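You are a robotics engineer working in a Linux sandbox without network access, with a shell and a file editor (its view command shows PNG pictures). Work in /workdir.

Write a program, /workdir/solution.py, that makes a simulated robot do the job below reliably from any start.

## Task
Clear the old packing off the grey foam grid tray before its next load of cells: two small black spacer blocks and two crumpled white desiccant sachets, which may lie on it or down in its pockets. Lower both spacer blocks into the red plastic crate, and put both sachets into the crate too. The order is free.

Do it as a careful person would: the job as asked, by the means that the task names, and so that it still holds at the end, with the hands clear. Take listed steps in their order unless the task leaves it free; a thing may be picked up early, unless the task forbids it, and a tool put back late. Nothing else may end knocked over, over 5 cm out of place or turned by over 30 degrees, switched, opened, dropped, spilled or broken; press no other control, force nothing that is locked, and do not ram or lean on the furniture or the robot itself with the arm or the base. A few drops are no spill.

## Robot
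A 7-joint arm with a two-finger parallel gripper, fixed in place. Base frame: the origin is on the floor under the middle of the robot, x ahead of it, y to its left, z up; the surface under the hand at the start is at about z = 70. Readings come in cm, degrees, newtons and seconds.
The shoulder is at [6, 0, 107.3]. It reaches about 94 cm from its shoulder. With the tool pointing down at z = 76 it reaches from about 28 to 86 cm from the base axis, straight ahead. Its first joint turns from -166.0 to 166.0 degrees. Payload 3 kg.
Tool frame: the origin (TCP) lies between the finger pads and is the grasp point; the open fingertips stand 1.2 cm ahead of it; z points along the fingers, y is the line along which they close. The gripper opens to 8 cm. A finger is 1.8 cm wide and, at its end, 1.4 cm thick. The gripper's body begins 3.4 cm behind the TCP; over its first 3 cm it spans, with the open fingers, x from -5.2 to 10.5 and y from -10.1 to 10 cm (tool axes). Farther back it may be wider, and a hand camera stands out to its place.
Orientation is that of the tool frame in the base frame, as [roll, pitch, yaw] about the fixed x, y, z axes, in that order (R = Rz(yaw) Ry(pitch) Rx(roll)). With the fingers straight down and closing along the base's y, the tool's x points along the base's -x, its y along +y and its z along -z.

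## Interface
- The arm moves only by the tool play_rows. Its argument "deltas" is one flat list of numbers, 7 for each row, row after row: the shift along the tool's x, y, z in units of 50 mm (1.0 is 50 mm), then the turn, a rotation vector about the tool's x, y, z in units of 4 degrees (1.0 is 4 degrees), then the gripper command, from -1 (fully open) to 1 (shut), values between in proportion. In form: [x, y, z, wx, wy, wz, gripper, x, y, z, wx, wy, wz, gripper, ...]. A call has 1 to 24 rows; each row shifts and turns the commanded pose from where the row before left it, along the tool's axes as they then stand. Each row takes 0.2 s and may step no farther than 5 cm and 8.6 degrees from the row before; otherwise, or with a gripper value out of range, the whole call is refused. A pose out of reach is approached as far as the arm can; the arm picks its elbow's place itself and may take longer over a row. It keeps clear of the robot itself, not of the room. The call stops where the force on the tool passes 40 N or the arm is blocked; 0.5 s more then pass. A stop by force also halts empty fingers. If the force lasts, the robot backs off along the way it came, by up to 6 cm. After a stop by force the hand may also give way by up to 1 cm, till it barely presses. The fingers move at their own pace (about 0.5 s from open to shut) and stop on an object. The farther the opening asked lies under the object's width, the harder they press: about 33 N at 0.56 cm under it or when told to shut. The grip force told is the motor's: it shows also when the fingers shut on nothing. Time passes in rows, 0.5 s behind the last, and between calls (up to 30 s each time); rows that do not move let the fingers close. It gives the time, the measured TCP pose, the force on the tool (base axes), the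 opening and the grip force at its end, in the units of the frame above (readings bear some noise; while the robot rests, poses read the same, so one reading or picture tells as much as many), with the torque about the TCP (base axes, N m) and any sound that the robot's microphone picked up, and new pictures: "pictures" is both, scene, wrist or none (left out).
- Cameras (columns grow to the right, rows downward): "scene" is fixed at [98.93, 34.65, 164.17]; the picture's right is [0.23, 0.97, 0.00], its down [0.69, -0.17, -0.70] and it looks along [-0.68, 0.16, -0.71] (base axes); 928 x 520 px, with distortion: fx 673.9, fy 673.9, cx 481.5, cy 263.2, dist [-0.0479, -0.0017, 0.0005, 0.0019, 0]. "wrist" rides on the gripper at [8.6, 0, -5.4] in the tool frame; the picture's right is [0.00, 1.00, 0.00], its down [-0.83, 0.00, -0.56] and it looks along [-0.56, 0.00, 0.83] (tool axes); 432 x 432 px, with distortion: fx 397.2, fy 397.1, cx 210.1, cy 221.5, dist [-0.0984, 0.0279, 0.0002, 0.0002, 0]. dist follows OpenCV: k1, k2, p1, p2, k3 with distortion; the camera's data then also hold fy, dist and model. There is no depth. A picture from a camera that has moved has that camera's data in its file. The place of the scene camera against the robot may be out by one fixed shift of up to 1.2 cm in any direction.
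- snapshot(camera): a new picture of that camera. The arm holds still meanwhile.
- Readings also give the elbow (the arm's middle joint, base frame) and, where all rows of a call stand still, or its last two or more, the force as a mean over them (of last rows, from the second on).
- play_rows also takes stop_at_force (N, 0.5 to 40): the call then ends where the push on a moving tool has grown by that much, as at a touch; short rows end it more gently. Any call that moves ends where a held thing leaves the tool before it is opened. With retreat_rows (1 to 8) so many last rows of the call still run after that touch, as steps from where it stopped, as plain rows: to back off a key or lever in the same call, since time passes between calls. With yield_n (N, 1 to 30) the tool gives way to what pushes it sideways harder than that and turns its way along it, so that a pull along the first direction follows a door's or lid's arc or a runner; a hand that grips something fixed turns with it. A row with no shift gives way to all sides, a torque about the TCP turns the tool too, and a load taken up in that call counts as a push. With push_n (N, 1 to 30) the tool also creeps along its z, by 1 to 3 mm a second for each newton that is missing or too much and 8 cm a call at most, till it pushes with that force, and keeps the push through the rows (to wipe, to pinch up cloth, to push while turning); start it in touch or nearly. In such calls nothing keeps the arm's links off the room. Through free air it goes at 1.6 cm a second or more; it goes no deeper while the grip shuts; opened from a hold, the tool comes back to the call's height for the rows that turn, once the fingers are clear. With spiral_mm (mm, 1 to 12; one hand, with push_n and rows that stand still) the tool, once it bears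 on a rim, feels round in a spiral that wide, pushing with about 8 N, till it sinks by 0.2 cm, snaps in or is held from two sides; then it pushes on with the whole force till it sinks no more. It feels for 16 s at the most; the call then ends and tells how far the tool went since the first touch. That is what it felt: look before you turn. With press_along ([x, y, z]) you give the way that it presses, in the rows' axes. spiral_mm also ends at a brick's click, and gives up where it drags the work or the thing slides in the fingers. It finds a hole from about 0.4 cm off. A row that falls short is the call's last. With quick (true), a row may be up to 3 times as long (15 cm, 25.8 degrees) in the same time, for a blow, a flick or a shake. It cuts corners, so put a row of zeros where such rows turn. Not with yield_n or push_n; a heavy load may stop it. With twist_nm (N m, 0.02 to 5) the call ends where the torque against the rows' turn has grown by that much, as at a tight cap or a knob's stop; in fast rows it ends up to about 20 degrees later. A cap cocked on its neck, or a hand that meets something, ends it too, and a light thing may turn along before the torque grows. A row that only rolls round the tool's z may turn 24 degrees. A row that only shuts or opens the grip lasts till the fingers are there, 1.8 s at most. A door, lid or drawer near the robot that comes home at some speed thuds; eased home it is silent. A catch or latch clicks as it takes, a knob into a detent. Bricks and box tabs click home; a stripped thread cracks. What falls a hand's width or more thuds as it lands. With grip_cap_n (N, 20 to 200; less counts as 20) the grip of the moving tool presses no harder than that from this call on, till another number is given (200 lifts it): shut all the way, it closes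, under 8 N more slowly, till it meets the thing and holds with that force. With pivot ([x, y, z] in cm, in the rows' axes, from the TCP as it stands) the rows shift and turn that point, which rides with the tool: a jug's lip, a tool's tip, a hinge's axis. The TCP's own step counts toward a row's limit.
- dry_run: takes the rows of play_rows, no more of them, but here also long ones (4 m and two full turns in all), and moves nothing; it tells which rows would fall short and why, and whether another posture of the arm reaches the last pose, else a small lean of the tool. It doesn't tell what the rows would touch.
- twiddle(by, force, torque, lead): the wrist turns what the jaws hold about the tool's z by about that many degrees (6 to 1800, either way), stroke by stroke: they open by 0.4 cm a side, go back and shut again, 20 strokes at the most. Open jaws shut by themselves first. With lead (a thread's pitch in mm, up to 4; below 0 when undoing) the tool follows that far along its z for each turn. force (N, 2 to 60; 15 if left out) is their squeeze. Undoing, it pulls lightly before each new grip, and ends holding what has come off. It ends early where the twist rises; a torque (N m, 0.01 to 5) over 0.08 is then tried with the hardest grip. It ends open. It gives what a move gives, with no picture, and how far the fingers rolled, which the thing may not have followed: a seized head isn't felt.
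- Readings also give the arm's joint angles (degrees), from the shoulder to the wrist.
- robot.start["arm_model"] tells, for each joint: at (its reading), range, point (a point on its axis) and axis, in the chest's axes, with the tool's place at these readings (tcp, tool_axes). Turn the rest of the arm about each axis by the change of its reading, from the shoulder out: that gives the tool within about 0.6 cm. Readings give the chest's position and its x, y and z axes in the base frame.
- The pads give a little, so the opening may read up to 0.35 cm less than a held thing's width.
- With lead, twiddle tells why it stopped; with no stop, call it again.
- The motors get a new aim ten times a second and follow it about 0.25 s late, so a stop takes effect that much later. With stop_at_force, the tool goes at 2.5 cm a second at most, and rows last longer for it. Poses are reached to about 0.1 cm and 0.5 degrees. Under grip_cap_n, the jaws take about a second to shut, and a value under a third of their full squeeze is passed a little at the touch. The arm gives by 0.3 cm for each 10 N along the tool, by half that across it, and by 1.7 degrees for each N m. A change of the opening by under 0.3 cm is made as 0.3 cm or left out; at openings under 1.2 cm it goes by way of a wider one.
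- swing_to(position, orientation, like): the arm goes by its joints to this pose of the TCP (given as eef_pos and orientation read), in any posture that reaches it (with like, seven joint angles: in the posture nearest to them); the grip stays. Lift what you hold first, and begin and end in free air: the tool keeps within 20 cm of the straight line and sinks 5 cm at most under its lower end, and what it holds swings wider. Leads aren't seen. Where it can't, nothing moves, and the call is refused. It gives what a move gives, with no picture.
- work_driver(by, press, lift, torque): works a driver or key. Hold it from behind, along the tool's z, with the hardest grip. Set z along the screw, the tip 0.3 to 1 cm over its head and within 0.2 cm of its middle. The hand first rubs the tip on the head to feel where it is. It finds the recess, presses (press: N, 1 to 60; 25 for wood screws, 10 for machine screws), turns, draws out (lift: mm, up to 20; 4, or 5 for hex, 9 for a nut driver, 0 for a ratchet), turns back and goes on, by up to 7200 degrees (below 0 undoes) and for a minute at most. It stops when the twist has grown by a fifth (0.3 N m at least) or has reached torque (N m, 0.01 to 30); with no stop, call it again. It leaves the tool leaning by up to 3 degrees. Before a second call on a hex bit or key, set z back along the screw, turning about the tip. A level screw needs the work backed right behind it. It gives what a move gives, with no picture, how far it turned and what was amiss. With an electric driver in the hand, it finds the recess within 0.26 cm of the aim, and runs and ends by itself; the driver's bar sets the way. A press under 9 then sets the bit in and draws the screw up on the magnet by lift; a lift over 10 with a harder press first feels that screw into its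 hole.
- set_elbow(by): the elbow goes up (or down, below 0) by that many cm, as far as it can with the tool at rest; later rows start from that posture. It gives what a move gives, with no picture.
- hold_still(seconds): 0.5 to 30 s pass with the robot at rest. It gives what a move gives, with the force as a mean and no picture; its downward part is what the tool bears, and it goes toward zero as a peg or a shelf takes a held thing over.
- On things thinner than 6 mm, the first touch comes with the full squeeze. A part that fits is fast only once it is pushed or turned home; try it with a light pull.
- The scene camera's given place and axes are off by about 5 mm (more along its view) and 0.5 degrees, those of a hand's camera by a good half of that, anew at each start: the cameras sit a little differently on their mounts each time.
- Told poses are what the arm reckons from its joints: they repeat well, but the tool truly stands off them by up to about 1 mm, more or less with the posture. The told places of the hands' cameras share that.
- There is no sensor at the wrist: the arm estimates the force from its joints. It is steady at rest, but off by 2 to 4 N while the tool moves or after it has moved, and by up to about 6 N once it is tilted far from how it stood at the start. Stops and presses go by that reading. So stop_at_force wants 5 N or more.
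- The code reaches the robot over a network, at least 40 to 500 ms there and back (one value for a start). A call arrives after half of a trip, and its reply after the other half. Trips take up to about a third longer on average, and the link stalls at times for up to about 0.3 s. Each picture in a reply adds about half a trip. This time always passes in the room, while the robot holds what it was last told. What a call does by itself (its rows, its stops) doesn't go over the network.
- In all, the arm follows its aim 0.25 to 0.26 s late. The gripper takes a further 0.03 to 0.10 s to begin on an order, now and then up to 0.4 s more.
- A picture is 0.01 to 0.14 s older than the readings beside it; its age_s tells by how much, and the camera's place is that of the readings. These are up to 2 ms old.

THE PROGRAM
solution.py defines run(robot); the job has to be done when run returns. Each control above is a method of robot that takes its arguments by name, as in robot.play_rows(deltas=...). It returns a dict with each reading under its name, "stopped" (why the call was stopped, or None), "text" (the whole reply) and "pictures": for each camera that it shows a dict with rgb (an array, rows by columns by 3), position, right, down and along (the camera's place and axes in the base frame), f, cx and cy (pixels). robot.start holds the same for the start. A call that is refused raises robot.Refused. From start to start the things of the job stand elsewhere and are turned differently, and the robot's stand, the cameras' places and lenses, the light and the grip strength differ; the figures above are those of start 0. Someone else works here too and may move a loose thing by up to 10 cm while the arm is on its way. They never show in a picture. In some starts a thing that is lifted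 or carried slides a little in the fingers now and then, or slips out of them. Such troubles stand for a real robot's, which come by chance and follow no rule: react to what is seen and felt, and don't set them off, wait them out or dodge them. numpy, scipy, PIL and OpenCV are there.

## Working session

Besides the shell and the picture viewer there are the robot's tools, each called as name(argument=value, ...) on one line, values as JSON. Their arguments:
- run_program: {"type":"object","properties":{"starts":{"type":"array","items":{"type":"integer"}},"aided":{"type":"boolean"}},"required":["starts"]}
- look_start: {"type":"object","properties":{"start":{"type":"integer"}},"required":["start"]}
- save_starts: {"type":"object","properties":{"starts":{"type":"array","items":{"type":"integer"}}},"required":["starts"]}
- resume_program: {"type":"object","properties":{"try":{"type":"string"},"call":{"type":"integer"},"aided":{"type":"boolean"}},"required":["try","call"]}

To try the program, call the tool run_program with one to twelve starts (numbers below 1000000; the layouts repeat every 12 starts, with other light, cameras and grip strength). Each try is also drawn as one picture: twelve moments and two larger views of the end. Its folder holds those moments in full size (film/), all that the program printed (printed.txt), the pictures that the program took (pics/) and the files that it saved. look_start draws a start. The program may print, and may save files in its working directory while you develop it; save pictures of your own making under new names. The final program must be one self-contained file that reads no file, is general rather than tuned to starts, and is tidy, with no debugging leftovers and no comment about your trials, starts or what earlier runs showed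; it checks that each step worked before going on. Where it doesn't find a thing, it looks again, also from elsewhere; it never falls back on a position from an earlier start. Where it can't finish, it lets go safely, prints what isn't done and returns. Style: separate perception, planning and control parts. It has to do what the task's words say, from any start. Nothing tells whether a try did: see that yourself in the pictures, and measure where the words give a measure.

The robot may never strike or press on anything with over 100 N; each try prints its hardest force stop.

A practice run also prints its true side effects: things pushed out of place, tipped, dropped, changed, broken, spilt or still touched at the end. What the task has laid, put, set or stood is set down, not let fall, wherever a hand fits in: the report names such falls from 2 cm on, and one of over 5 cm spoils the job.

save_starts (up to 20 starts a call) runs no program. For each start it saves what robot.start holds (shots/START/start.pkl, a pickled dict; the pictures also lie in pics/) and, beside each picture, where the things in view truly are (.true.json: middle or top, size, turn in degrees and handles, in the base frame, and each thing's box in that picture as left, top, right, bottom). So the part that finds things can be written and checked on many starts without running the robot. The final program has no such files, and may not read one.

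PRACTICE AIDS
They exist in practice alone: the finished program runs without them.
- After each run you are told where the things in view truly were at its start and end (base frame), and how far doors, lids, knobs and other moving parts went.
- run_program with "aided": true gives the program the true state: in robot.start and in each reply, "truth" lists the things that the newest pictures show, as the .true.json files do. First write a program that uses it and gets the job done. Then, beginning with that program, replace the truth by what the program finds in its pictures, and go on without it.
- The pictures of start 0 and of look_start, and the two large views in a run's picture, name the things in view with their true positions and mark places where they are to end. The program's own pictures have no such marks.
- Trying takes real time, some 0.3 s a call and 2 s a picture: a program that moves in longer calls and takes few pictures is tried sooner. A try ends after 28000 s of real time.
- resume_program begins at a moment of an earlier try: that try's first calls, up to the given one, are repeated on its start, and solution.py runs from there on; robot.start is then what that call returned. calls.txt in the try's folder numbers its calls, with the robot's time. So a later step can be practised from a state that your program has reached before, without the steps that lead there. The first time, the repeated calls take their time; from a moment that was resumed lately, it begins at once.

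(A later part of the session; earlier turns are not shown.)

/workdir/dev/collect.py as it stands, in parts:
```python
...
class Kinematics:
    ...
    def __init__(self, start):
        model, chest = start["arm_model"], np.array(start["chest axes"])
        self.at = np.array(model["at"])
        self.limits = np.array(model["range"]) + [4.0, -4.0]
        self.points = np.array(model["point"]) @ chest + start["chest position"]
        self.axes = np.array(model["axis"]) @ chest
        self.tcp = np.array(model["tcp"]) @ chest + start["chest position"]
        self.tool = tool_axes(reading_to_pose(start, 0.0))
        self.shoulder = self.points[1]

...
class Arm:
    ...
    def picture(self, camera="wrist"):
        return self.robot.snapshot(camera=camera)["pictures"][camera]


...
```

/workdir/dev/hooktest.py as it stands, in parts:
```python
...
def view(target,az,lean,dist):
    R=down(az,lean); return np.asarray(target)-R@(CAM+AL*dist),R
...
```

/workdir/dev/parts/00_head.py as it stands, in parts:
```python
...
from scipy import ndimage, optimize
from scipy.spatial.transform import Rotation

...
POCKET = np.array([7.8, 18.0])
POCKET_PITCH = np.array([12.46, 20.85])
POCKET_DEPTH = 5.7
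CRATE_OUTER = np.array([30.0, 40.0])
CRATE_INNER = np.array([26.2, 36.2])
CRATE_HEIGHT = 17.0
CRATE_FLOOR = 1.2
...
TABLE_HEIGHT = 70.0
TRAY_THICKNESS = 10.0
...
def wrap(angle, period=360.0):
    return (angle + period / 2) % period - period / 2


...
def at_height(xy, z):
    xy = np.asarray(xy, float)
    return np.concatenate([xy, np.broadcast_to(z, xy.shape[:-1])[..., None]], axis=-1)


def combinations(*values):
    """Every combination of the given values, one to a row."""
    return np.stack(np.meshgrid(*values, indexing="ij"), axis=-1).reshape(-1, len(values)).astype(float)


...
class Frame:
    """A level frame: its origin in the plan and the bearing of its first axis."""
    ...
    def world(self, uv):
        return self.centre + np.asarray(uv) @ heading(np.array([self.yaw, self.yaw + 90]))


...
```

run_program(starts=[0,1,2,3,4,5,7,8,9,10,11,18], aided=true)

```text
start 0: the program ran to its end; ended at 63 s after 45 calls; force stops 0; side effects: none; picture: runs/013_start0/film.png
truly, at the start (base frame, cm): spacer block middle [19.0, 60.7, 75.7], turned 45.0 degrees; reject crate top [47.4, 75.0, 81.3], turned 135.0 degrees; spacer block middle [48.5, 31.2, 75.7], turned 45.0 degrees; desiccant sachet middle [32.7, 37.9, 82.2], turned 45.0 degrees; desiccant sachet middle [4.3, 65.9, 82.9], turned 45.0 degrees
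truly, at the end (base frame, cm): spacer block middle [19.0, 60.7, 75.7], turned 45.0 degrees; reject crate top [47.4, 75.0, 81.3], turned 135.0 degrees; spacer block middle [48.5, 31.2, 75.7], turned 45.0 degrees; desiccant sachet middle [32.7, 37.9, 82.2], turned 45.0 degrees; desiccant sachet middle [4.3, 65.9, 82.9], turned 45.0 degrees; reject crate middle [47.4, 75.0, 88.6], turned 135.0 degrees; battery cell middle [-10.4, 90.2, 84.7], turned 45.0 degrees; battery cell middle [-1.7, 99.0, 84.7], turned 45.0 degrees

start 1: the program ran to its end; ended at 40 s after 29 calls; force stops 0; side effects: none; picture: runs/013_start1/film.png
truly, at the start (base frame, cm): spacer block middle [26.8, 33.8, 75.7], turned 45.0 degrees; reject crate top [55.2, 48.1, 81.3], turned 135.0 degrees; spacer block middle [56.3, 4.3, 75.7], turned 45.0 degrees; desiccant sachet middle [40.4, 11.0, 82.2], turned 45.0 degrees; desiccant sachet middle [12.1, 39.0, 82.9], turned 45.0 degrees
truly, at the end (base frame, cm): spacer block middle [26.8, 33.8, 75.7], turned 45.0 degrees; reject crate top [55.2, 48.1, 81.3], turned 135.0 degrees; spacer block middle [56.3, 4.3, 75.7], turned 45.0 degrees; desiccant sachet middle [40.4, 11.0, 82.2], turned 45.0 degrees; desiccant sachet middle [12.1, 39.0, 82.9], turned 45.0 degrees; reject crate middle [55.2, 48.1, 88.6], turned 135.0 degrees
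no view
no view
no view
no view
no view
no view
no view

start 2: the program ran to its end; ended at 67 s after 45 calls; force stops 0; side effects: none; picture: runs/013_start2/film.png
truly, at the start (base frame, cm): spacer block middle [27.3, 45.4, 75.7], turned 45.0 degrees; reject crate top [55.6, 59.6, 81.3], turned 135.0 degrees; spacer block middle [56.7, 15.9, 75.7], turned 45.0 degrees; desiccant sachet middle [40.9, 22.5, 82.2], turned 45.0 degrees; desiccant sachet middle [12.6, 50.5, 82.9], turned 45.0 degrees
truly, at the end (base frame, cm): spacer block middle [27.3, 45.4, 75.7], turned 45.0 degrees; reject crate top [55.6, 59.6, 81.3], turned 135.0 degrees; spacer block middle [59.2, 14.1, 75.7], turned 44.0 degrees; desiccant sachet middle [40.9, 22.5, 82.2], turned 45.0 degrees; desiccant sachet middle [12.6, 50.5, 82.9], turned 45.0 degrees; reject crate middle [55.6, 59.6, 88.6], turned 135.0 degrees; battery cell middle [-2.2, 74.9, 84.7], turned 45.0 degrees

start 3: the program ran to its end; ended at 1 s after 4 calls; force stops 0; side effects: none; picture: runs/013_start3/film.png
truly, at the start (base frame, cm): spacer block middle [21.3, 56.6, 75.7], turned 45.0 degrees; reject crate top [49.7, 70.8, 81.3], turned 135.0 degrees; spacer block middle [50.7, 27.1, 75.7], turned 45.0 degrees; desiccant sachet middle [34.9, 33.8, 82.2], turned 45.0 degrees; desiccant sachet middle [6.6, 61.8, 82.9], turned 45.0 degrees
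truly, at the end (base frame, cm): spacer block middle [21.3, 56.6, 75.7], turned 45.0 degrees; reject crate top [49.7, 70.8, 81.3], turned 135.0 degrees; spacer block middle [50.7, 27.1, 75.7], turned 45.0 degrees; desiccant sachet middle [34.9, 33.8, 82.2], turned 45.0 degrees; desiccant sachet middle [6.6, 61.8, 82.9], turned 45.0 degrees
no view
no view
no view
no view
no view
no view
no view
no view
no view
no view
no view
no view
no view
no view
no view

start 4: the program ran to its end; ended at 75 s after 45 calls; force stops 0; side effects: none; picture: runs/013_start4/film.png
truly, at the start (base frame, cm): spacer block middle [22.5, 50.1, 75.7], turned 45.0 degrees; reject crate top [50.9, 64.3, 81.3], turned 135.0 degrees; spacer block middle [52.0, 20.6, 75.7], turned 45.0 degrees; desiccant sachet middle [36.2, 27.3, 82.2], turned 45.0 degrees; desiccant sachet middle [7.9, 55.3, 82.9], turned 45.0 degrees
truly, at the end (base frame, cm): spacer block middle [22.5, 50.1, 75.7], turned 45.0 degrees; reject crate top [50.9, 64.3, 81.3], turned 135.0 degrees; spacer block middle [52.0, 20.6, 75.7], turned 45.0 degrees; desiccant sachet middle [36.2, 27.3, 82.2], turned 45.0 degrees; desiccant sachet middle [7.9, 55.3, 82.9], turned 45.0 degrees; reject crate middle [50.9, 64.3, 88.6], turned 135.0 degrees; battery cell middle [-6.9, 79.6, 84.7], turned 45.0 degrees; battery cell middle [1.9, 88.4, 84.7], turned 45.0 degrees

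start 5: the program ran to its end; ended at 34 s after 25 calls; force stops 0; side effects: none; picture: runs/013_start5/film.png
truly, at the start (base frame, cm): spacer block middle [20.6, 41.8, 75.7], turned 45.0 degrees; reject crate top [49.0, 56.1, 81.3], turned 135.0 degrees; spacer block middle [50.1, 12.3, 75.7], turned 45.0 degrees; desiccant sachet middle [34.3, 19.0, 82.2], turned 45.0 degrees; desiccant sachet middle [6.0, 47.0, 82.9], turned 45.0 degrees; reject crate middle [49.0, 56.1, 88.6], turned 135.0 degrees
truly, at the end (base frame, cm): spacer block middle [20.6, 41.8, 75.7], turned 45.0 degrees; reject crate top [49.0, 56.1, 81.3], turned 135.0 degrees; spacer block middle [50.1, 12.3, 75.7], turned 45.0 degrees; desiccant sachet middle [34.3, 19.0, 82.2], turned 45.0 degrees; desiccant sachet middle [6.0, 47.0, 82.9], turned 45.0 degrees; reject crate middle [49.0, 56.1, 88.6], turned 135.0 degrees; foam grid tray middle [51.5, 72.7, 75.0], turned 45.0 degrees
no view
no view
no view
no view
no view
no view
no view
no view

start 7: the program ran to its end; ended at 67 s after 45 calls; force stops 0; side effects: none; picture: runs/013_start7/film.png
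truly, at the start (base frame, cm): spacer block middle [36.7, 43.7, 75.7], turned 45.0 degrees; reject crate top [65.1, 58.0, 81.3], turned 135.0 degrees; spacer block middle [66.2, 14.3, 75.7], turned 45.0 degrees; desiccant sachet middle [50.3, 20.9, 82.2], turned 45.0 degrees; desiccant sachet middle [22.0, 48.9, 82.9], turned 45.0 degrees
truly, at the end (base frame, cm): spacer block middle [36.7, 43.7, 75.7], turned 45.0 degrees; reject crate top [65.1, 58.0, 81.3], turned 135.0 degrees; spacer block middle [66.2, 14.3, 75.7], turned 45.0 degrees; desiccant sachet middle [50.3, 20.9, 82.2], turned 45.0 degrees; desiccant sachet middle [22.0, 48.9, 82.9], turned 45.0 degrees; reject crate middle [65.1, 58.0, 88.6], turned 135.0 degrees; battery cell middle [7.2, 73.3, 84.7], turned 45.0 degrees; battery cell middle [16.0, 82.0, 84.7], turned 45.0 degrees

start 8: the program ran to its end; ended at 79 s after 45 calls; force stops 0; side effects: none; picture: runs/013_start8/film.png
truly, at the start (base frame, cm): spacer block middle [22.5, 36.7, 75.7], turned 45.0 degrees; reject crate top [50.9, 50.9, 81.3], turned 135.0 degrees; spacer block middle [52.0, 7.2, 75.7], turned 45.0 degrees; desiccant sachet middle [36.2, 13.8, 82.2], turned 45.0 degrees; desiccant sachet middle [7.9, 41.8, 82.9], turned 45.0 degrees
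truly, at the end (base frame, cm): spacer block middle [22.5, 36.7, 75.7], turned 45.0 degrees; reject crate top [50.9, 50.9, 81.3], turned 135.0 degrees; spacer block middle [52.0, 7.2, 75.7], turned 45.0 degrees; desiccant sachet middle [36.2, 13.8, 82.2], turned 45.0 degrees; desiccant sachet middle [7.9, 41.8, 82.9], turned 45.0 degrees; reject crate middle [50.9, 50.9, 88.6], turned 135.0 degrees; battery cell middle [-6.9, 66.2, 84.7], turned 45.0 degrees

start 9: the program ran to its end; ended at 69 s after 45 calls; force stops 0; side effects: none; picture: runs/013_start9/film.png
truly, at the start (base frame, cm): spacer block middle [24.2, 55.5, 75.7], turned 45.0 degrees; reject crate top [52.5, 69.8, 81.3], turned 135.0 degrees; spacer block middle [53.6, 26.1, 75.7], turned 45.0 degrees; desiccant sachet middle [37.8, 32.7, 82.2], turned 45.0 degrees; desiccant sachet middle [9.5, 60.7, 82.9], turned 45.0 degrees
truly, at the end (base frame, cm): spacer block middle [24.2, 55.5, 75.7], turned 45.0 degrees; reject crate top [52.5, 69.8, 81.3], turned 135.0 degrees; desiccant sachet middle [37.8, 32.7, 82.2], turned 45.0 degrees; desiccant sachet middle [9.5, 60.7, 82.9], turned 45.0 degrees; reject crate middle [52.5, 69.8, 88.6], turned 135.0 degrees

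start 10: the program ran to its end; ended at 64 s after 45 calls; force stops 0; side effects: none; picture: runs/013_start10/film.png
truly, at the start (base frame, cm): spacer block middle [29.6, 36.0, 75.7], turned 45.0 degrees; reject crate top [58.0, 50.2, 81.3], turned 135.0 degrees; spacer block middle [59.1, 6.5, 75.7], turned 45.0 degrees; desiccant sachet middle [43.3, 13.1, 82.2], turned 45.0 degrees; desiccant sachet middle [14.9, 41.1, 82.9], turned 45.0 degrees
truly, at the end (base frame, cm): spacer block middle [29.6, 36.0, 75.7], turned 45.0 degrees; reject crate top [58.0, 50.2, 81.3], turned 135.0 degrees; spacer block middle [59.1, 6.5, 75.7], turned 45.0 degrees; desiccant sachet middle [14.9, 41.1, 82.9], turned 45.0 degrees; reject crate middle [58.0, 50.2, 88.6], turned 135.0 degrees

start 11: the program ran to its end; ended at 54 s after 38 calls; force stops 0; side effects: none; picture: runs/013_start11/film.png
truly, at the start (base frame, cm): spacer block middle [40.6, 10.0, 75.7], turned 0.0 degrees; reject crate top [70.7, 0.0, 81.3], turned 90.0 degrees; spacer block middle [40.6, -31.7, 75.7], turned 0.0 degrees; desiccant sachet middle [34.1, -15.8, 82.2], turned 0.0 degrees; desiccant sachet middle [33.8, 24.0, 82.9], turned 0.0 degrees; reject crate middle [70.7, 0.0, 88.6], turned 90.0 degrees
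truly, at the end (base frame, cm): spacer block middle [40.6, 10.0, 75.7], turned 0.0 degrees; reject crate top [70.7, 0.0, 81.3], turned 90.0 degrees; spacer block middle [40.6, -31.7, 75.7], turned 0.0 degrees; desiccant sachet middle [34.1, -15.8, 82.2], turned 0.0 degrees; desiccant sachet middle [33.8, 24.0, 82.9], turned 0.0 degrees; reject crate middle [70.7, 0.0, 88.6], turned 90.0 degrees; battery cell middle [40.6, 51.7, 84.7], turned 0.0 degrees
no view
no view
no view
no view

start 18: the program ran to its end; ended at 61 s after 41 calls; force stops 0; side effects: none; picture: runs/013_start18/film.png
truly, at the start (base frame, cm): spacer block middle [20.6, 34.8, 75.7], turned 45.0 degrees; reject crate top [49.0, 49.0, 81.3], turned 135.0 degrees; spacer block middle [50.1, 5.3, 75.7], turned 45.0 degrees; desiccant sachet middle [34.3, 11.9, 82.2], turned 45.0 degrees; desiccant sachet middle [6.0, 39.9, 82.9], turned 45.0 degrees
truly, at the end (base frame, cm): spacer block middle [20.6, 34.8, 75.7], turned 45.0 degrees; reject crate top [49.0, 49.0, 81.3], turned 135.0 degrees; spacer block middle [50.1, 5.3, 75.7], turned 45.0 degrees; desiccant sachet middle [34.3, 11.9, 82.2], turned 45.0 degrees; desiccant sachet middle [6.0, 39.9, 82.9], turned 45.0 degrees; reject crate middle [49.0, 49.0, 88.6], turned 135.0 degrees; battery cell middle [0.0, 73.1, 84.7], turned 45.0 degrees
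no view
```

```bash
cd /workdir; python - <<'EOF'
import pickle,numpy as np
for i in range(20):
    s=pickle.load(open(f'shots/{i}/start.pkl','rb')); print(i,s['eef_pos'],s['orientation'],s['joint angles'],s['elbow'])
for i in (1,5,11,18):
    L=pickle.load(open(f'runs/013_start{i}/log.pkl','rb')); print(i,[(e['tag'],e['pose'].round().tolist()) for e in L['log'] if e['tag'][-1]!='R'])
EOF
```

```text
0 [40.69, 25.69, 125.61] [-180.0, 0.2, 179.9] [33.2, -22.4, 2.7, 114.8, 0.9, 87.5, 35.8] [2.09, -2.1, 139.7]
1 [30.34, 38.1, 123.44] [-180.0, 0.0, 180.0] [55.0, -19.3, 2.0, 115.1, 0.6, 84.1, 56.9] [4.3, -2.0, 139.92]
2 [53.38, 14.94, 120.1] [-179.9, 0.0, -179.8] [16.4, -11.8, 1.0, 112.6, 0.1, 79.2, 17.2] [7.49, 0.59, 139.89]
3 [32.7, 19.46, 118.53] [-180.0, 0.0, 179.9] [38.2, -41.9, -1.5, 139.8, -1.0, 82.1, 37.3] [-5.6, -9.4, 136.32]
4 [3.83, 40.86, 124.95] [180.0, 0.0, -180.0] [65.6, -28.6, 20.6, 118.9, 9.7, 88.2, 83.5] [-0.12, -6.37, 138.7]
5 [23.27, 50.97, 119.84] [179.9, 0.0, 179.9] [71.3, -4.6, 0.0, 105.1, 0.0, 79.4, 71.3] [7.8, 5.39, 139.49]
6 [22.45, 31.76, 121.55] [-180.0, 0.1, 180.0] [73.6, -36.7, -7.9, 131.6, -4.9, 84.8, 67.7] [3.61, -12.11, 137.5]
7 [15.15, 46.09, 129.27] [179.9, 0.0, 180.0] [76.1, -14.3, 2.2, 101.7, 0.6, 92.5, 78.3] [5.7, 0.21, 140.01]
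8 [41.29, 16.6, 123.29] [180.0, 0.0, 180.0] [19.9, -30.2, 3.9, 124.6, 2.0, 85.6, 23.2] [-2.5, -2.48, 138.69]
9 [38.88, 24.73, 121.21] [-180.0, 0.0, 180.0] [33.2, -26.8, 3.0, 124.9, 1.4, 81.8, 35.6] [0.02, -3.39, 139.19]
10 [37.9, 36.57, 127.66] [-179.9, 0.0, -180.0] [46.9, -12.2, 1.7, 101.9, 0.4, 90.4, 48.6] [6.8, 1.19, 139.89]
11 [45.07, -12.37, 119.42] [-180.0, -0.1, 180.0] [-14.7, -27.1, -2.3, 127.9, -1.1, 79.3, -16.6] [-0.89, 1.49, 139.19]
12 [-11.26, 47.19, 119.09] [180.0, 0.1, -179.9] [69.5, -13.8, 36.4, 113.0, 8.2, 78.3, 103.4] [1.01, 0.7, 139.62]
13 [17.62, 50.52, 121.55] [180.0, 0.0, -180.0] [76.4, -7.9, 0.6, 106.3, 0.1, 81.6, 77.0] [6.78, 3.79, 139.72]
14 [49.04, 8.21, 121.83] [-180.0, 0.0, 179.9] [8.0, -21.9, 2.4, 119.9, 0.9, 82.0, 10.1] [1.8, -0.2, 139.7]
15 [38.96, 14.7, 119.56] [180.0, -0.1, 180.0] [18.2, -36.1, 4.4, 134.4, 2.6, 81.7, 21.4] [-5.59, -3.1, 137.71]
16 [44.71, 26.03, 122.62] [180.0, 0.0, 180.0] [31.4, -16.9, 2.2, 114.1, 0.6, 82.8, 33.4] [4.73, -0.4, 139.88]
17 [37.03, 8.87, 119.68] [180.0, 0.0, -180.0] [11.8, -43.2, 2.9, 138.8, 2.0, 84.3, 13.8] [-9.42, -2.79, 135.99]
18 [20.67, 44.86, 123.92] [-180.0, 0.0, 179.9] [70.1, -15.7, 1.5, 111.0, 0.4, 84.7, 71.6] [5.59, -0.51, 140.0]
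19 [36.72, 17.67, 120.65] [-180.0, -0.1, 180.0] [23.8, -37.2, 4.5, 133.5, 2.8, 83.6, 27.1] [-5.7, -4.5, 137.49]
1 [('surAL', [51.0, 6.0, 115.0, 45.0, -24.0, -0.0]), ('cal0', [61.0, 9.0, 98.0, 45.0, -29.0, -0.0]), ('cal1', [56.0, 9.0, 99.0, -35.0, -9.0, -0.0]), ('cal2', [63.0, 2.0, 98.0, 125.0, -4.0, -0.0]), ('cal3', [52.0, -0.0, 99.0, 45.0, 5.0, 0.0]), ('surBL', [23.0, 35.0, 115.0, 45.0, -24.0, 0.0]), ('crateL', [55.0, 44.0, 115.0, 45.0, -19.0, 0.0]), ('sachet0L', [41.0, 13.0, 98.0, 135.0, -24.0, 0.0]), ('hover0', [38.0, 10.0, 98.0, 135.0, -24.0, -1.0]), ('again0', [38.0, 10.0, 98.0, 135.0, -24.0, -1.0]), ('hover1', [38.0, 10.0, 98.0, 135.0, -24.0, -1.0]), ('again1', [38.0, 10.0, 98.0, 135.0, -24.0, -1.0])]
5 [('surAL', [45.0, 14.0, 115.0, 45.0, -24.0, -0.0]), ('cal0', [55.0, 17.0, 98.0, 45.0, -29.0, 0.0]), ('cal1', [49.0, 18.0, 99.0, -35.0, -9.0, 0.0]), ('cal2', [56.0, 10.0, 98.0, 125.0, -4.0, 0.0]), ('cal3', [46.0, 8.0, 99.0, 45.0, 6.0, 0.0]), ('surBL', [17.0, 43.0, 115.0, 45.0, -24.0, -0.0]), ('crateL', [47.0, 52.0, 115.0, 25.0, -19.0, -0.0]), ('hover0', [45.0, 56.0, 115.0, 25.0, -19.0, -0.0]), ('again0', [45.0, 56.0, 115.0, 25.0, -19.0, -0.0]), ('hover1', [45.0, 56.0, 115.0, 25.0, -19.0, -0.0]), ('again1', [45.0, 56.0, 115.0, 25.0, -19.0, -0.0])]
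11 [('surAL', [39.0, -27.0, 115.0, 0.0, -25.0, 0.0]), ('cal0', [47.0, -32.0, 98.0, 0.0, -30.0, 0.0]), ('cal1', [44.0, -28.0, 99.0, -80.0, -9.0, 0.0]), ('cal2', [44.0, -37.0, 98.0, 80.0, -4.0, 0.0]), ('cal3', [34.0, -32.0, 99.0, 0.0, 6.0, 0.0]), ('surBL', [45.0, 13.0, 115.0, -0.0, -34.0, 0.0]), ('crateL', [67.0, -3.0, 115.0, 0.0, -20.0, 0.0]), ('sachet0L', [35.0, -18.0, 98.0, -0.0, -24.0, -0.0]), ('sachet1L', [36.0, 25.0, 99.0, 90.0, -24.0, -0.0]), ('hover0', [32.0, 25.0, 99.0, 90.0, -24.0, -0.0]), ('again0', [32.0, 25.0, 99.0, 90.0, -24.0, -0.0]), ('block1L', [40.0, 8.0, 93.0, -0.0, -20.0, 0.0]), ('hover1', [40.0, 12.0, 93.0, 0.0, -19.0, 0.0]), ('again1', [39.0, 10.0, 91.0, 0.0, -14.0, -0.0])]
18 [('surAL', [45.0, 7.0, 115.0, 45.0, -25.0, 0.0]), ('cal0', [55.0, 10.0, 98.0, 45.0, -29.0, 0.0]), ('cal1', [50.0, 11.0, 99.0, -35.0, -9.0, -0.0]), ('cal2', [56.0, 3.0, 98.0, 125.0, -4.0, -0.0]), ('cal3', [48.0, -1.0, 99.0, 60.0, 6.0, -0.0]), ('crateL', [48.0, 45.0, 115.0, 45.0, -19.0, 0.0]), ('sachet0L', [37.0, 11.0, 98.0, 45.0, -24.0, 0.0]), ('sachet1L', [7.0, 42.0, 99.0, 135.0, -24.0, 0.0]), ('block0L', [51.0, 4.0, 93.0, 45.0, -19.0, -0.0]), ('hover0', [50.0, 5.0, 82.0, 45.0, -0.0, 0.0]), ('again0', [49.0, 5.0, 91.0, 45.0, -15.0, -0.0]), ('block1L', [22.0, 33.0, 93.0, 45.0, -19.0, 0.0]), ('hover1', [21.0, 35.0, 82.0, 45.0, -0.0, 0.0]), ('again1', [20.0, 34.0, 91.0, 45.0, -14.0, -0.0])]
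```

View /workdir/runs/013_start8/film.png

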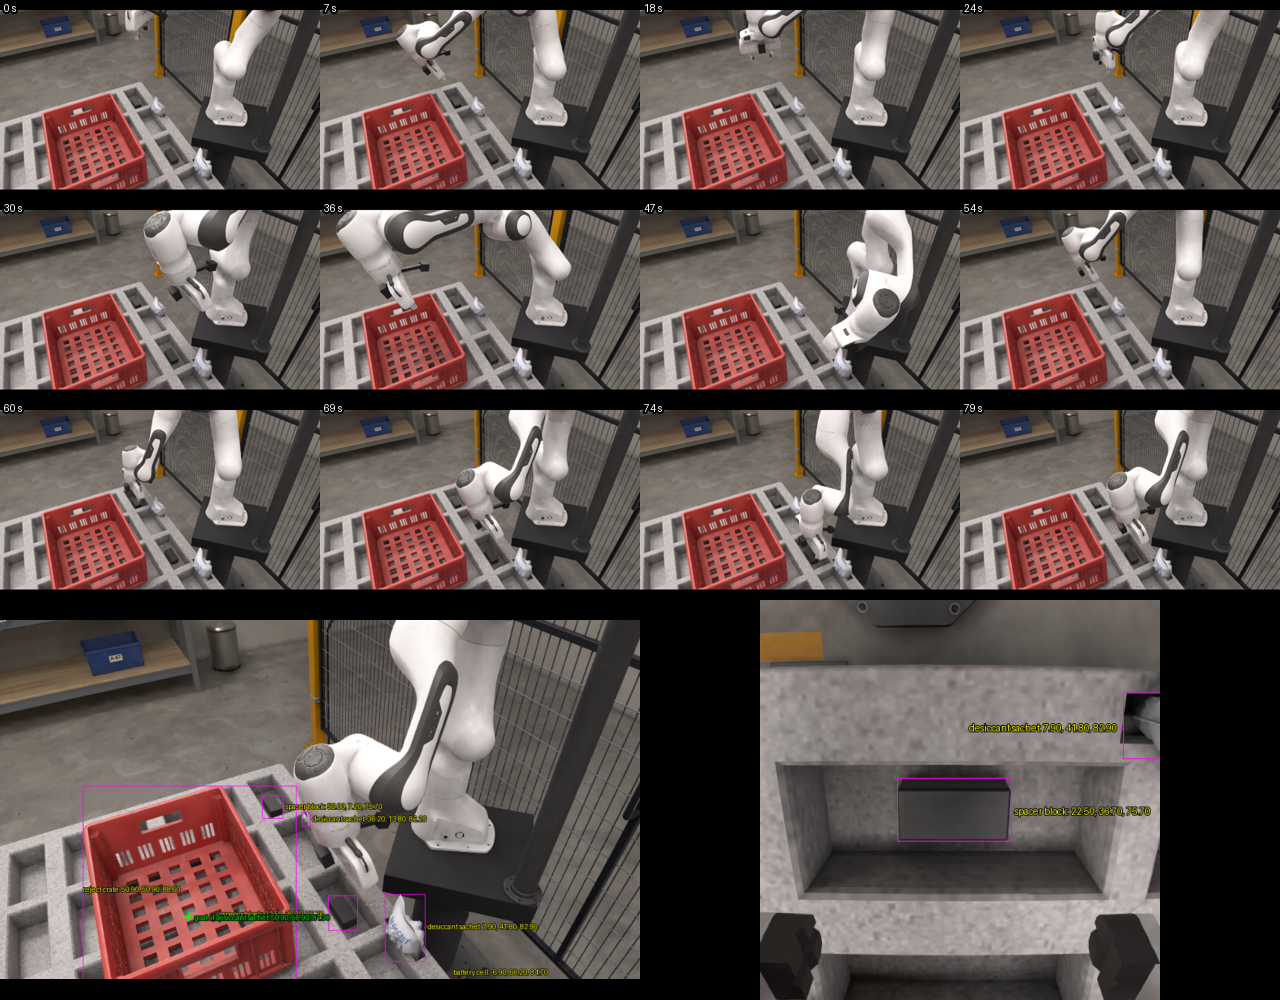

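```bash
cd /workdir; cat > dev/parts/10_view.py <<'EOF'
# ====================================================================================== perception

@dataclass(eq=False)
class View:
    """A picture and the camera that took it; the columns of axes are right, down and along."""
    rgb: np.ndarray
    position: np.ndarray
    axes: np.ndarray
    lens: tuple

    @classmethod
    def of(cls, picture):
        axes = np.column_stack([picture[name] for name in ("right", "down", "along")])
        lens = (picture["f"], picture.get("fy", picture["f"]), picture["cx"], picture["cy"],
                *picture.get("dist", np.zeros(5)))
        return cls(np.asarray(picture["rgb"]), np.asarray(picture["position"], float), axes, lens)

    def remounted(self, error):
        """The view with a mounting error put right: a shift and a rotation vector in camera axes."""
        turn = Rotation.from_rotvec(error[3:], degrees=True).as_matrix()
        return replace(self, position=self.position + self.axes @ error[:3], axes=self.axes @ turn)

    def project(self, points):
        fx, fy, cx, cy, k1, k2, p1, p2, k3 = self.lens
        local = (points - self.position) @ self.axes
        x, y = np.moveaxis(np.clip(local[..., :2] / np.maximum(local[..., 2:], 1e-3), -1.2, 1.2), -1, 0)
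        r2 = x * x + y * y
        radial = 1 + r2 * (k1 + r2 * (k2 + r2 * k3))
        return np.stack([fx * (x * radial + 2 * p1 * x * y + p2 * (r2 + 2 * x * x)) + cx,
                         fy * (y * radial + 2 * p2 * x * y + p1 * (r2 + 2 * y * y)) + cy], axis=-1)

    def on_level(self, pixels, z):
        """Where the rays through these pixels meet a level."""
        fx, fy, cx, cy, *distortion = self.lens
        matrix = np.array([[fx, 0, cx], [0, fy, cy], [0, 0, 1.0]])
        flat = cv2.undistortPoints(np.asarray(pixels, float).reshape(-1, 1, 2), matrix, np.array(distortion))
        rays = at_height(flat[:, 0], 1.0) @ self.axes.T
        return self.position + rays * ((z - self.position[2]) / rays[:, 2])[:, None]

    def sample(self, points, image=None):
        """The picture's values at a two-dimensional array of points."""
        pixels = self.project(points).astype(np.float32)
        image = self.rgb if image is None else image
        return cv2.remap(image, pixels, None, cv2.INTER_LINEAR, borderMode=cv2.BORDER_REPLICATE)

    def shows(self, points, border=3):
        """Which points fall inside the picture and clear of the open fingers."""
        column, row = np.moveaxis(self.project(points), -1, 0)
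        height, width = self.rgb.shape[:2]
        inside = (column > border) & (column < width - border) & (row > border) & (row < height - border)
        local = (points - self.position) @ self.axes
        fingers = (np.abs(local[..., 0]) > 0.30 * local[..., 2]) & (local[..., 1] > 0.235 * local[..., 2])
        return inside & ~fingers

    def grey(self, blur=0.6):
        return cv2.GaussianBlur(self.rgb.astype(np.float32).mean(axis=2), (0, 0), blur)


@dataclass(eq=False)
class Cloud:
    """Points measured by stereo, laid out as a picture, with their colours and the two views."""
    points: np.ndarray
    colours: np.ndarray
    valid: np.ndarray
    views: tuple


def stereo(left, right, nearest=13.0):
    """The cloud from two views a small step apart along the picture's rows."""
    base = right.position - left.position
    across = base / np.linalg.norm(base)
    down = np.cross(left.axes[:, 2], across)
    down /= np.linalg.norm(down)
    focal, (height, width) = left.lens[0], left.rgb.shape[:2]
    reach = focal * np.linalg.norm(base)
    span = 16 * int(np.ceil(reach / nearest / 16))
    column, row = np.meshgrid(np.arange(-span, width) - width / 2, np.arange(height) - height / 2)
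    rays = (column[..., None] * across + row[..., None] * down) / focal + np.cross(across, down)
    images = [view.sample(view.position + rays, cv2.GaussianBlur(view.rgb, (0, 0), 0.6)) for view in (left, right)]
    matcher = cv2.StereoSGBM_create(0, span, 5, P1=300, P2=2400, disp12MaxDiff=1, preFilterCap=31,
                                    uniquenessRatio=8, speckleWindowSize=120, speckleRange=1,
                                    mode=cv2.STEREO_SGBM_MODE_HH)
    disparity = matcher.compute(*images)[:, span:] / 16.0
    points = left.position + rays[:, span:] * (reach / np.maximum(disparity, 1.0))[..., None]
    valid = (disparity > 1) & (points[..., 2] > TABLE_HEIGHT - 10) & left.shows(points) & right.shows(points)
    return Cloud(points, images[0][:, span:].astype(np.float32), valid, (left, right))


EOF
cat > dev/load.py <<'EOF'
import glob,pickle,sys
for f in sorted(glob.glob('/workdir/dev/parts/*.py')): exec(compile(open(f).read(),f,'exec'))
def data(i,run='013'):
    L=pickle.load(open(f'/workdir/runs/{run}_start{i}/log.pkl','rb')); L['by']={e['tag']:e for e in L['log']}; return L
def vw(L,t): return View.of(L['by'][t]['pic'])
def hcol(c,lo=72,hi=100):
    im=cv2.applyColorMap(np.uint8(np.clip((c.points[...,2]-lo)/(hi-lo),0,1)*255),cv2.COLORMAP_TURBO); im[~c.valid]=0; return im
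EOF
cat > dev/t1.py <<'EOF'
exec(open('/workdir/dev/load.py').read())
import time
rows=[]
for i in (0,8):
    L=data(i); a=[];b=[]
    for t in ['surA','surB','crate','sachet0']:
        t0=time.time(); c=stereo(vw(L,t+'L'),vw(L,t+'R')); z=c.points[...,2][c.valid]
        m=z[(z>79)&(z<81.2)]; print(i,t,round(time.time()-t0,2),np.median(m).round(2),m.std().round(2))
        a.append(np.uint8(c.colours)[...,::-1]); b.append(hcol(c))
    rows+= [np.hstack(a),np.hstack(b)]
cv2.imwrite('dev/sheet.png',cv2.resize(np.vstack(rows),None,fx=.8,fy=.8,interpolation=cv2.INTER_AREA))
EOF
python dev/t1.py
```

```text
0 surA 0.27 79.7 0.32
0 surB 0.25 79.55 0.31
0 crate 0.24 80.72 0.53
0 sachet0 0.16 79.95 0.27
8 surA 0.25 79.89 0.25
8 surB 0.23 79.99 0.27
8 crate 0.23 80.81 0.48
8 sachet0 0.17 79.91 0.25
```

View /workdir/dev/sheet.png

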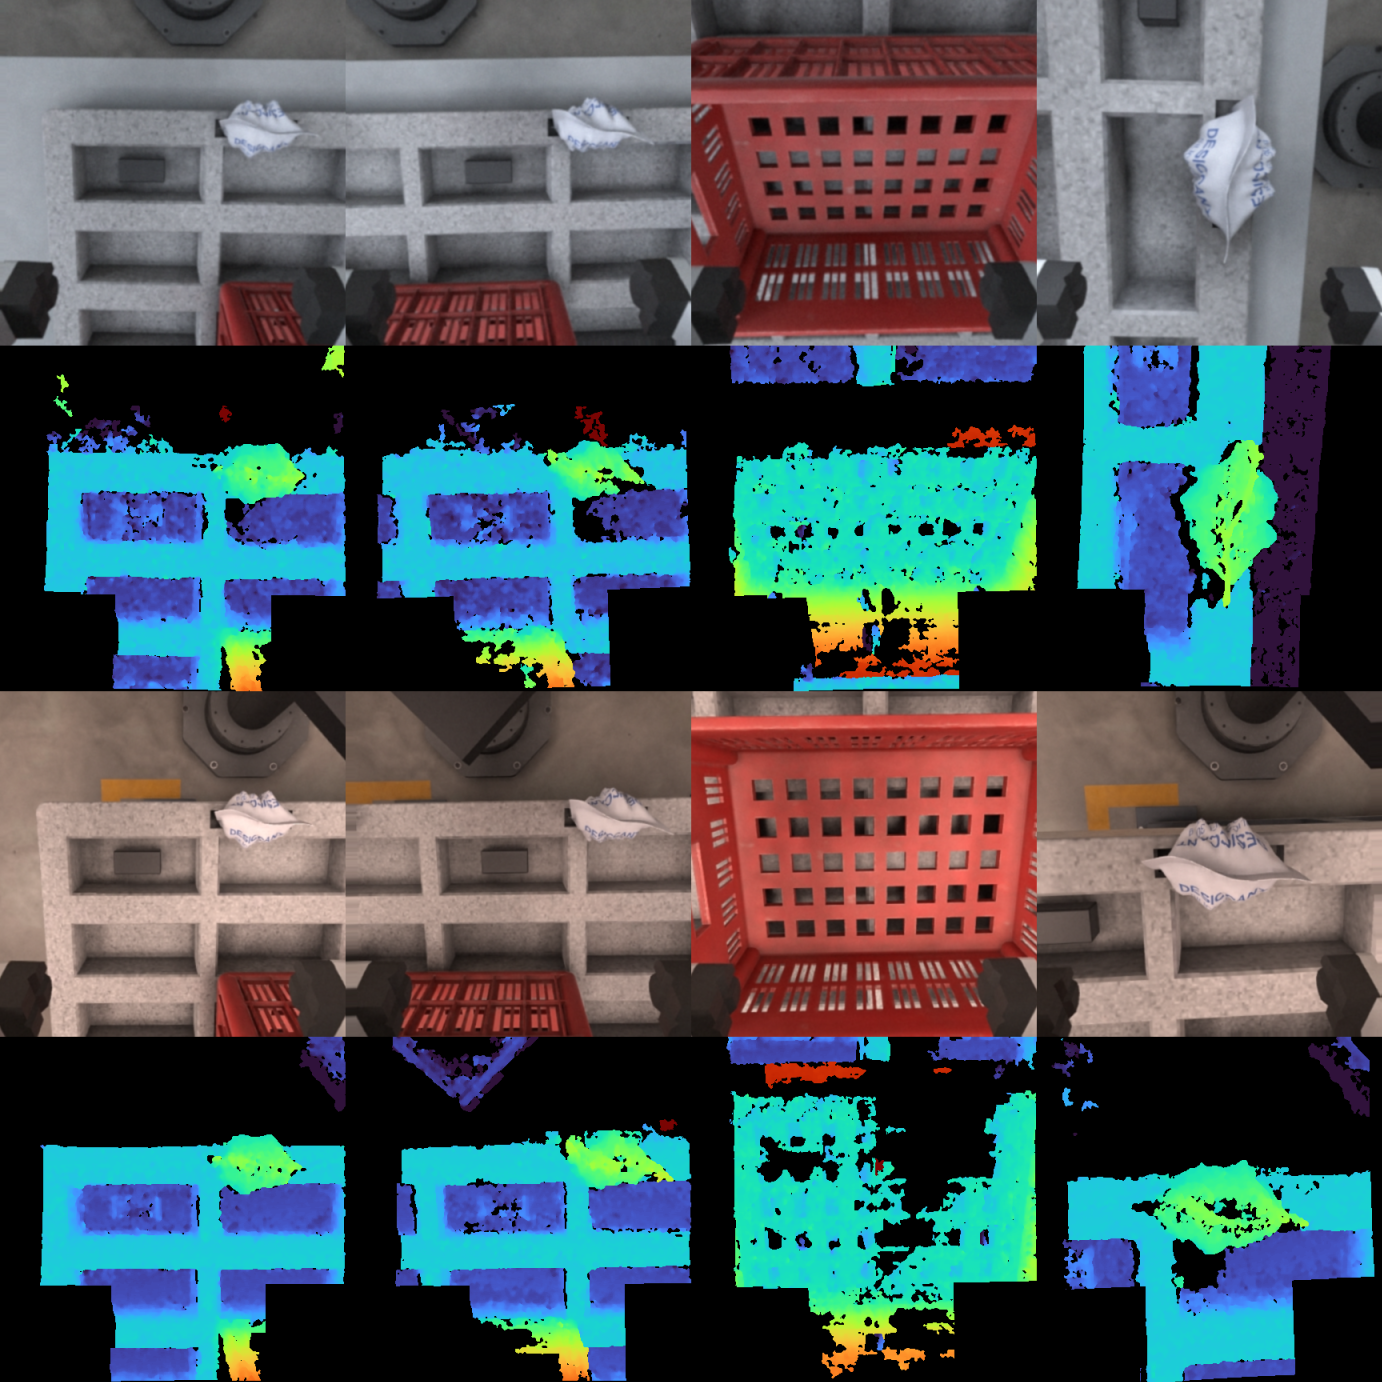

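```bash
cd /workdir; cat > dev/parts/11_tray.py <<'EOF'
@dataclass(frozen=True, eq=False)
class Tray(Frame):
    """The grid of pockets, centred on one of them, and the height of the foam's top."""
    top: float

    def pocket_index(self, points):
        return np.round(self.local(points) / POCKET_PITCH)

    def pocket_offset(self, points):
        return wrap(self.local(points), POCKET_PITCH)

    def in_pocket(self, points, margin=0.0):
        return np.all(np.abs(self.pocket_offset(points)) < POCKET / 2 - margin, axis=-1)

    def height(self, points, margin=0.0):
        return self.top - POCKET_DEPTH * self.in_pocket(points, margin)


def find_tray(cloud):
    """The tray from the two levels and the period of its pockets, or None."""
    points = cloud.points[cloud.valid & ~is_red(cloud.colours)][::7]
    levels = TABLE_HEIGHT + TRAY_THICKNESS + np.arange(-5.0, 5.0, 0.1)
    counts = [np.sum(np.abs(points[:, 2] - level) < 0.4) for level in levels]
    top = points[np.abs(points[:, 2] - levels[np.argmax(counts)]) < 0.8]
    if len(top) < 500:
        return None
    level = float(np.median(top[:, 2]))
    floor = points[np.abs(points[:, 2] - level + POCKET_DEPTH) < 0.8]
    if len(floor) < 200:
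        return None

    def candidate(yaw):
        frame = Frame(floor[:, :2].mean(axis=0), yaw)
        waves = [np.exp(2j * np.pi * frame.local(part) / POCKET_PITCH).mean(axis=0) for part in (floor, top)]
        return Tray(frame.world(np.angle(waves[0] - waves[1]) / (2 * np.pi) * POCKET_PITCH), yaw, level)

    def agreement(tray):
        return tray.in_pocket(floor).mean() - tray.in_pocket(top).mean()

    tray = max((candidate(yaw) for yaw in np.arange(-90.0, 90.0, 1.5)), key=agreement)
    tray = max((Tray(tray.world(step[:2]), tray.yaw + step[2], level)
                for step in combinations(np.arange(-1.5, 1.6, 0.3), np.arange(-2, 2.1, 0.4), (-1.5, 0, 1.5))),
               key=agreement)
    return tray if agreement(tray) > 0.6 else None


def refine_tray(tray, views, around, span=1.0, turn=2.0):
    """The tray laid more exactly on the rims of the pockets that the views show around a place."""
    offsets = np.arange(-span - 0.5, span + 0.51, 0.05)
    home = tray.pocket_index(around)
    centre = home * POCKET_PITCH
    found = []
    for view in views:
        shade = np.log(view.grey() + 8)
        for *index, axis, side in combinations(range(-2, 3), range(-1, 2), (0, 1), (-1, 1)):
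            normal = np.eye(2)[int(axis)] * side
            tangent = np.abs(normal[::-1])
            for part in (-0.22, 0.22):
                middle = (home + index) * POCKET_PITCH + normal * (POCKET / 2 + 0.05) + tangent * POCKET * part
                run = np.linspace(-0.2, 0.2, 24)[:, None, None] * tangent * POCKET
                points = at_height(tray.world(middle + run + offsets[:, None] * normal), tray.top)
                if not view.shows(points).all():
                    continue
                slope = np.median(ndimage.gaussian_filter1d(view.sample(points, shade), 1.5, order=1), axis=0)
                peak = 10 + np.argmax(slope[10:-10])
                if slope[peak] > 0.012:
                    arm = middle - centre
                    found.append([*normal, np.radians(arm[0] * normal[1] - arm[1] * normal[0]), offsets[peak]])
    if len(found) < 6:
        return tray
    found = np.array(found)
    step = np.zeros(3)
    for scale in (0.5, 0.15, 0.06):
        step = optimize.least_squares(
            lambda s: np.r_[found[:, :3] @ s - found[:, 3], 0.05 * s / [span, span, turn]],
            step, loss="cauchy", f_scale=scale).x
    return Tray(tray.world(centre + step[:2]), tray.yaw + step[2], tray.top)


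def calibrate(views, tray, around):
    """The hand camera's mounting error and the tray's height, from the foam's speckle seen from several sides."""
    cell, half, search = 0.06, 22, 28
    ticks = np.arange(-14, 14, cell)
    plan = at_height(tray.world(tray.local(around) + np.stack(np.meshgrid(ticks, ticks), axis=-1)), tray.top)
    flats = [view.sample(plan, view.grey()) for view in views]
    flats = [flat - cv2.GaussianBlur(flat, (0, 0), 6) for flat in flats]
    usable = [ndimage.minimum_filter(view.shows(plan) & ~tray.in_pocket(plan, -0.1), 2 * half + 1) for view in views]
    edge, matches = half + search, [[] for _ in views]
    for row, column in combinations(*[range(edge, len(ticks) - edge, 14)] * 2).astype(int):
        patch = flats[0][row - half:row + half + 1, column - half:column + half + 1]
        for k in range(1, len(views)):
            if usable[0][row, column] and usable[k][row, column]:
                window = flats[k][row - edge:row + edge + 1, column - edge:column + edge + 1]
                scores = cv2.matchTemplate(window, patch, cv2.TM_CCOEFF_NORMED)
                if scores.max() > 0.5:
                    weights = np.maximum(scores - 0.9 * scores.max(), 0)
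                    shift = (np.array(ndimage.center_of_mass(weights))[::-1] - search) * cell
                    twin = at_height(tray.world(tray.local(plan[row, column]) + shift), tray.top)
                    matches[k].append([views[0].project(plan[row, column]), views[k].project(twin)])
    pairs = [(view, np.array(pixels)) for view, pixels in zip(views, matches) if len(pixels) >= 8]
    if len(pairs) < 2:
        return None

    def misfit(unknown):
        error, top = unknown[:6], tray.top + unknown[6]
        gaps = [views[0].remounted(error).on_level(pixels[:, 0], top) - view.remounted(error).on_level(pixels[:, 1], top)
                for view, pixels in pairs]
        return np.r_[np.vstack(gaps)[:, :2].ravel(), 0.15 * unknown]

    unknown = np.zeros(7)
    for scale in (0.5, 0.05):
        unknown = optimize.least_squares(misfit, unknown, loss="soft_l1", f_scale=scale, diff_step=None).x
    if np.median(np.abs(misfit(unknown))) > 0.1:
        return None
    return unknown[:6], tray.top + unknown[6]


EOF
cat > dev/parts/12_crate.py <<'EOF'
@dataclass(frozen=True, eq=False)
class Crate(Frame):
    """The crate, with its short side along the first axis, and the height that it stands at."""
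    base: float

    @property
    def floor(self):
        return self.base + CRATE_FLOOR

    @property
    def rim(self):
        return self.base + CRATE_HEIGHT

    def covers(self, points, margin=0.0):
        return np.all(np.abs(self.local(points)) < CRATE_OUTER / 2 + margin, axis=-1)

    def holds(self, points, margin=0.0):
        return np.all(np.abs(self.local(points)) < CRATE_INNER / 2 - margin, axis=-1)

    def outside(self, points, eye):
        """How far points on the rim's level lie outside the crate's outline as seen from the eye."""
        corners = combinations((-0.5, 0.5), (-0.5, 0.5))
        foot = self.world(corners * (CRATE_OUTER - 2.0))
        foot = eye[:2] + (foot - eye[:2]) * (eye[2] - self.rim) / (eye[2] - self.base)
        sides = ConvexHull(np.vstack([self.world(corners * CRATE_OUTER), foot])).equations
        return (points[:, :2] @ sides[:, :2].T + sides[:, 2]).max(axis=1)


def is_red(colours):
    red, green, blue = np.moveaxis(np.asarray(colours, np.float32), -1, 0)
    return (red > 1.65 * green + 4) & (red > 1.5 * blue + 4) & (green < 1.6 * blue + 6)


def red_outline(view):
    """The pixels on the convex outline of the largest red patch, or None."""
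    mask = is_red(cv2.GaussianBlur(view.rgb, (0, 0), 0.8))
    labels, count = ndimage.label(ndimage.binary_opening(mask, iterations=1), np.ones((3, 3)))
    sizes = np.bincount(labels.ravel())[1:]
    if count == 0 or sizes.max() < 1500:
        return None
    contour = max(cv2.findContours(np.uint8(labels == 1 + sizes.argmax()), cv2.RETR_EXTERNAL, cv2.CHAIN_APPROX_NONE)[0], key=len)
    pixels = contour[::3, 0].astype(float)
    sides = ConvexHull(contour[:, 0]).equations
    on_hull = (pixels @ sides[:, :2].T + sides[:, 2]).max(axis=1) > -4
    inside = np.all((pixels > 3) & (pixels < np.array(mask.shape[::-1]) - 4), axis=1)
    return pixels[on_hull & inside]


def fit_crate(views, base, guess=None, in_hand=True):
    """The crate whose outline matches the red in the views, or None."""
    seen = []
    for view in views:
        pixels = red_outline(view)
        if pixels is not None and len(pixels) > 10 and view.position[2] > base + CRATE_HEIGHT + 5:
            points = view.on_level(pixels, base + CRATE_HEIGHT)
            seen.append((points[view.shows(points)] if in_hand else points, view.position))
    if sum(len(points) for points, _ in seen) < 40:
        return None
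    if guess is None:
        middle = seen[0][0][:, :2]
        starts = [np.r_[(middle.min(axis=0) + middle.max(axis=0)) / 2, yaw] for yaw in range(-90, 90, 20)]
    else:
        starts = [np.r_[guess.centre, guess.yaw]]

    def misfit(unknown, start):
        crate = Crate(unknown[:2], unknown[2], base)
        return np.concatenate([crate.outside(points, eye) for points, eye in seen] + [0.1 * (unknown - start)])

    fits = []
    for start in starts:
        unknown = start
        for scale in (2.0, 0.3):
            fit = optimize.least_squares(misfit, unknown, args=(start,), loss="cauchy", f_scale=scale)
            unknown = fit.x
        fits.append(fit)
    best = min(fits, key=lambda fit: fit.cost)
    return Crate(best.x[:2], best.x[2], base) if np.mean(np.abs(best.fun) < 1.0) > 0.5 else None


EOF
sed -i 's/^from scipy.spatial.transform import Rotation/from scipy.spatial import ConvexHull\nfrom scipy.spatial.transform import Rotation/' dev/parts/00_head.py
cat > dev/t2.py <<'EOF'
exec(open('/workdir/dev/load.py').read())
import time
np.set_printoptions(precision=2,suppress=True,linewidth=200)
cal={}
for i in (0,1,2,4,5,7,8,9,10,11,18):
    L=data(i); t0=time.time(); F=Frame(L['origin'],L['yaw'])
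    def terr(t,p=(0,0)):
        return np.r_[-t.pocket_offset(F.world(p))*np.sign(np.cos(np.radians(t.yaw-F.yaw))),wrap(t.yaw-F.yaw,180),t.top-80.1]
    vs=[vw(L,'surAL'),vw(L,'surAR')]; c=stereo(*vs); t=find_tray(c); e0=terr(t)
    t=refine_tray(t,vs,F.world([0,0]),1.2); e1=terr(t)
    cv=[vw(L,f'cal{k}') for k in range(4)]
    r=calibrate(cv,t,F.world([4,0])); err,top=r; cal[i]=r
    t=replace(t,top=top); t=refine_tray(t,[v.remounted(err) for v in cv+vs],F.world([0,0]))
    print(i,e0,e1,'cal',err,terr(t),round(time.time()-t0,1))
    T=L['start']['truth']; T=T['things'] if isinstance(T,dict) else T; C=[x for x in T if 'top' in x][0]
    def cerr(k): return None if k is None else np.r_[F.local(k.centre)-F.local(np.array(C['top'])),wrap(k.yaw-C['yaw']+90,180)]
    k=fit_crate([View.of(L['start']['pictures']['scene'])],80.0,None,False)
    k2=fit_crate([vw(L,n).remounted(err) for n in L['by'] if n[:3] in('sur','cra')],top,k)
    k3=fit_crate([vw(L,n).remounted(err) for n in L['by'] if n[:3] in('cra')],top,k)
    print('   crate',cerr(k),cerr(k2),cerr(k3))
pickle.dump(cal,open('dev/cal.pkl','wb'))
EOF
python dev/t2.py
```

```text
0 [ 0.18 -0.15  0.   -0.41] [ 0.04 -0.29 -0.21 -0.41] cal [ 0.14  0.08 -0.35  0.01 -0.23 -0.12] [-0.01 -0.29 -0.12  0.03] 1.2
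   crate [-1.39 -0.65  0.21] [ 0.15 -0.35 -0.11] None
1 [ 0.29 -0.18  0.    0.41] [ 0.09 -0.32 -0.47  0.41] cal [ 0.16 -0.28  0.52  0.26  0.03 -0.17] [-0.28 -0.11 -0.19 -0.11] 1.2
   crate [-0.87 -1.3  -0.1 ] [-0.01 -0.23 -0.15] [ 0.03 -1.31 -0.21]
2 [-0.42  0.1   0.    0.06] [-0.49 -0.17 -0.05  0.06] cal [ 0.28  0.08  0.84  0.02 -0.39 -0.12] [-0.38 -0.31  0.13 -0.16] 1.1
   crate [-0.44 -0.   -0.23] [-0.33 -0.14 -0.08] [-0.28 -0.   -0.07]
4 [-0.19  0.22  0.   -0.1 ] [-0.19 -0.02 -0.25 -0.1 ] cal [ 0.17  0.04  0.25 -0.21 -0.25 -0.07] [-0.07 -0.03 -0.2  -0.07] 1.2
   crate [-2.79  0.61  0.09] [-0.16 -0.13 -0.13] [-0.18  0.6  -0.14]
5 [-0.52 -0.21  0.   -0.24] [-0.7  -0.5  -0.02 -0.24] cal [-0.08  0.34 -0.43 -0.27  0.47  0.28] [-0.11 -0.13 -0.27 -0.06] 1.2
   crate [1.64 0.76 0.26] [-0.13 -0.31 -0.09] [-0.13  0.78 -0.44]
7 [-0.01 -0.54  0.   -0.61] [-0.03 -0.72  0.26 -0.61] cal [ 0.22  0.17 -0.99  0.05  0.19  0.38] [-0.09 -0.29 -0.27  0.1 ] 1.2
   crate [ 0.3  -0.11  0.16] [ 0.15 -0.15  0.2 ] [-0.71  0.25 -0.34]
8 [ 0.16 -0.24  0.   -0.21] [-0.05 -0.22 -0.16 -0.21] cal [-0.02 -0.16 -0.27 -0.03 -0.03  0.09] [-0.19 -0.2  -0.32 -0.1 ] 1.2
   crate [ 0.27  0.9  -0.56] [-0.04 -0.22 -0.03] [-0.02  0.9  -0.15]
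9 [-0.13 -0.38  0.   -0.51] [-0.34 -0.47 -0.18 -0.51] cal [ 0.19  0.26  0.34 -0.01  0.02 -0.33] [-0.11 -0.41  0.27 -0.06] 1.2
   crate [ 0.48  0.59 -0.89] [-0.69 -0.3  -0.12] None
10 [-0.52 -0.49  0.   -0.28] [-0.63 -0.73 -0.08 -0.28] cal [ 0.39  0.12 -0.06 -0.28  0.03  0.1 ] [-0.34 -0.27 -0.03 -0.12] 1.2
   crate [-0.19 -0.19 -0.42] [-0.43 -0.31 -0.06] [-0.43 -0.32 -0.05]
11 [-0.45  0.25  0.   -0.04] [-0.55 -0.1  -0.1  -0.04] cal [-0.21  0.46  0.26  0.02  0.1  -0.06] [-0.19 -0.21 -0.09 -0.03] 1.2
   crate [ 0.34  1.73 -0.36] [ 0.02 -0.44  0.1 ] [ 0.07  1.73 -0.08]
18 [-0.19 -0.19  0.    0.52] [-0.35 -0.57 -0.06  0.52] cal [ 0.14 -0.11 -0.11 -0.26  0.12  0.85] [-0.05 -0.29 -0.69 -0.06] 1.2
   crate [-1.76  0.4   0.51] [-0.11 -0.98 -0.46] [-0.12  0.37 -0.67]
```

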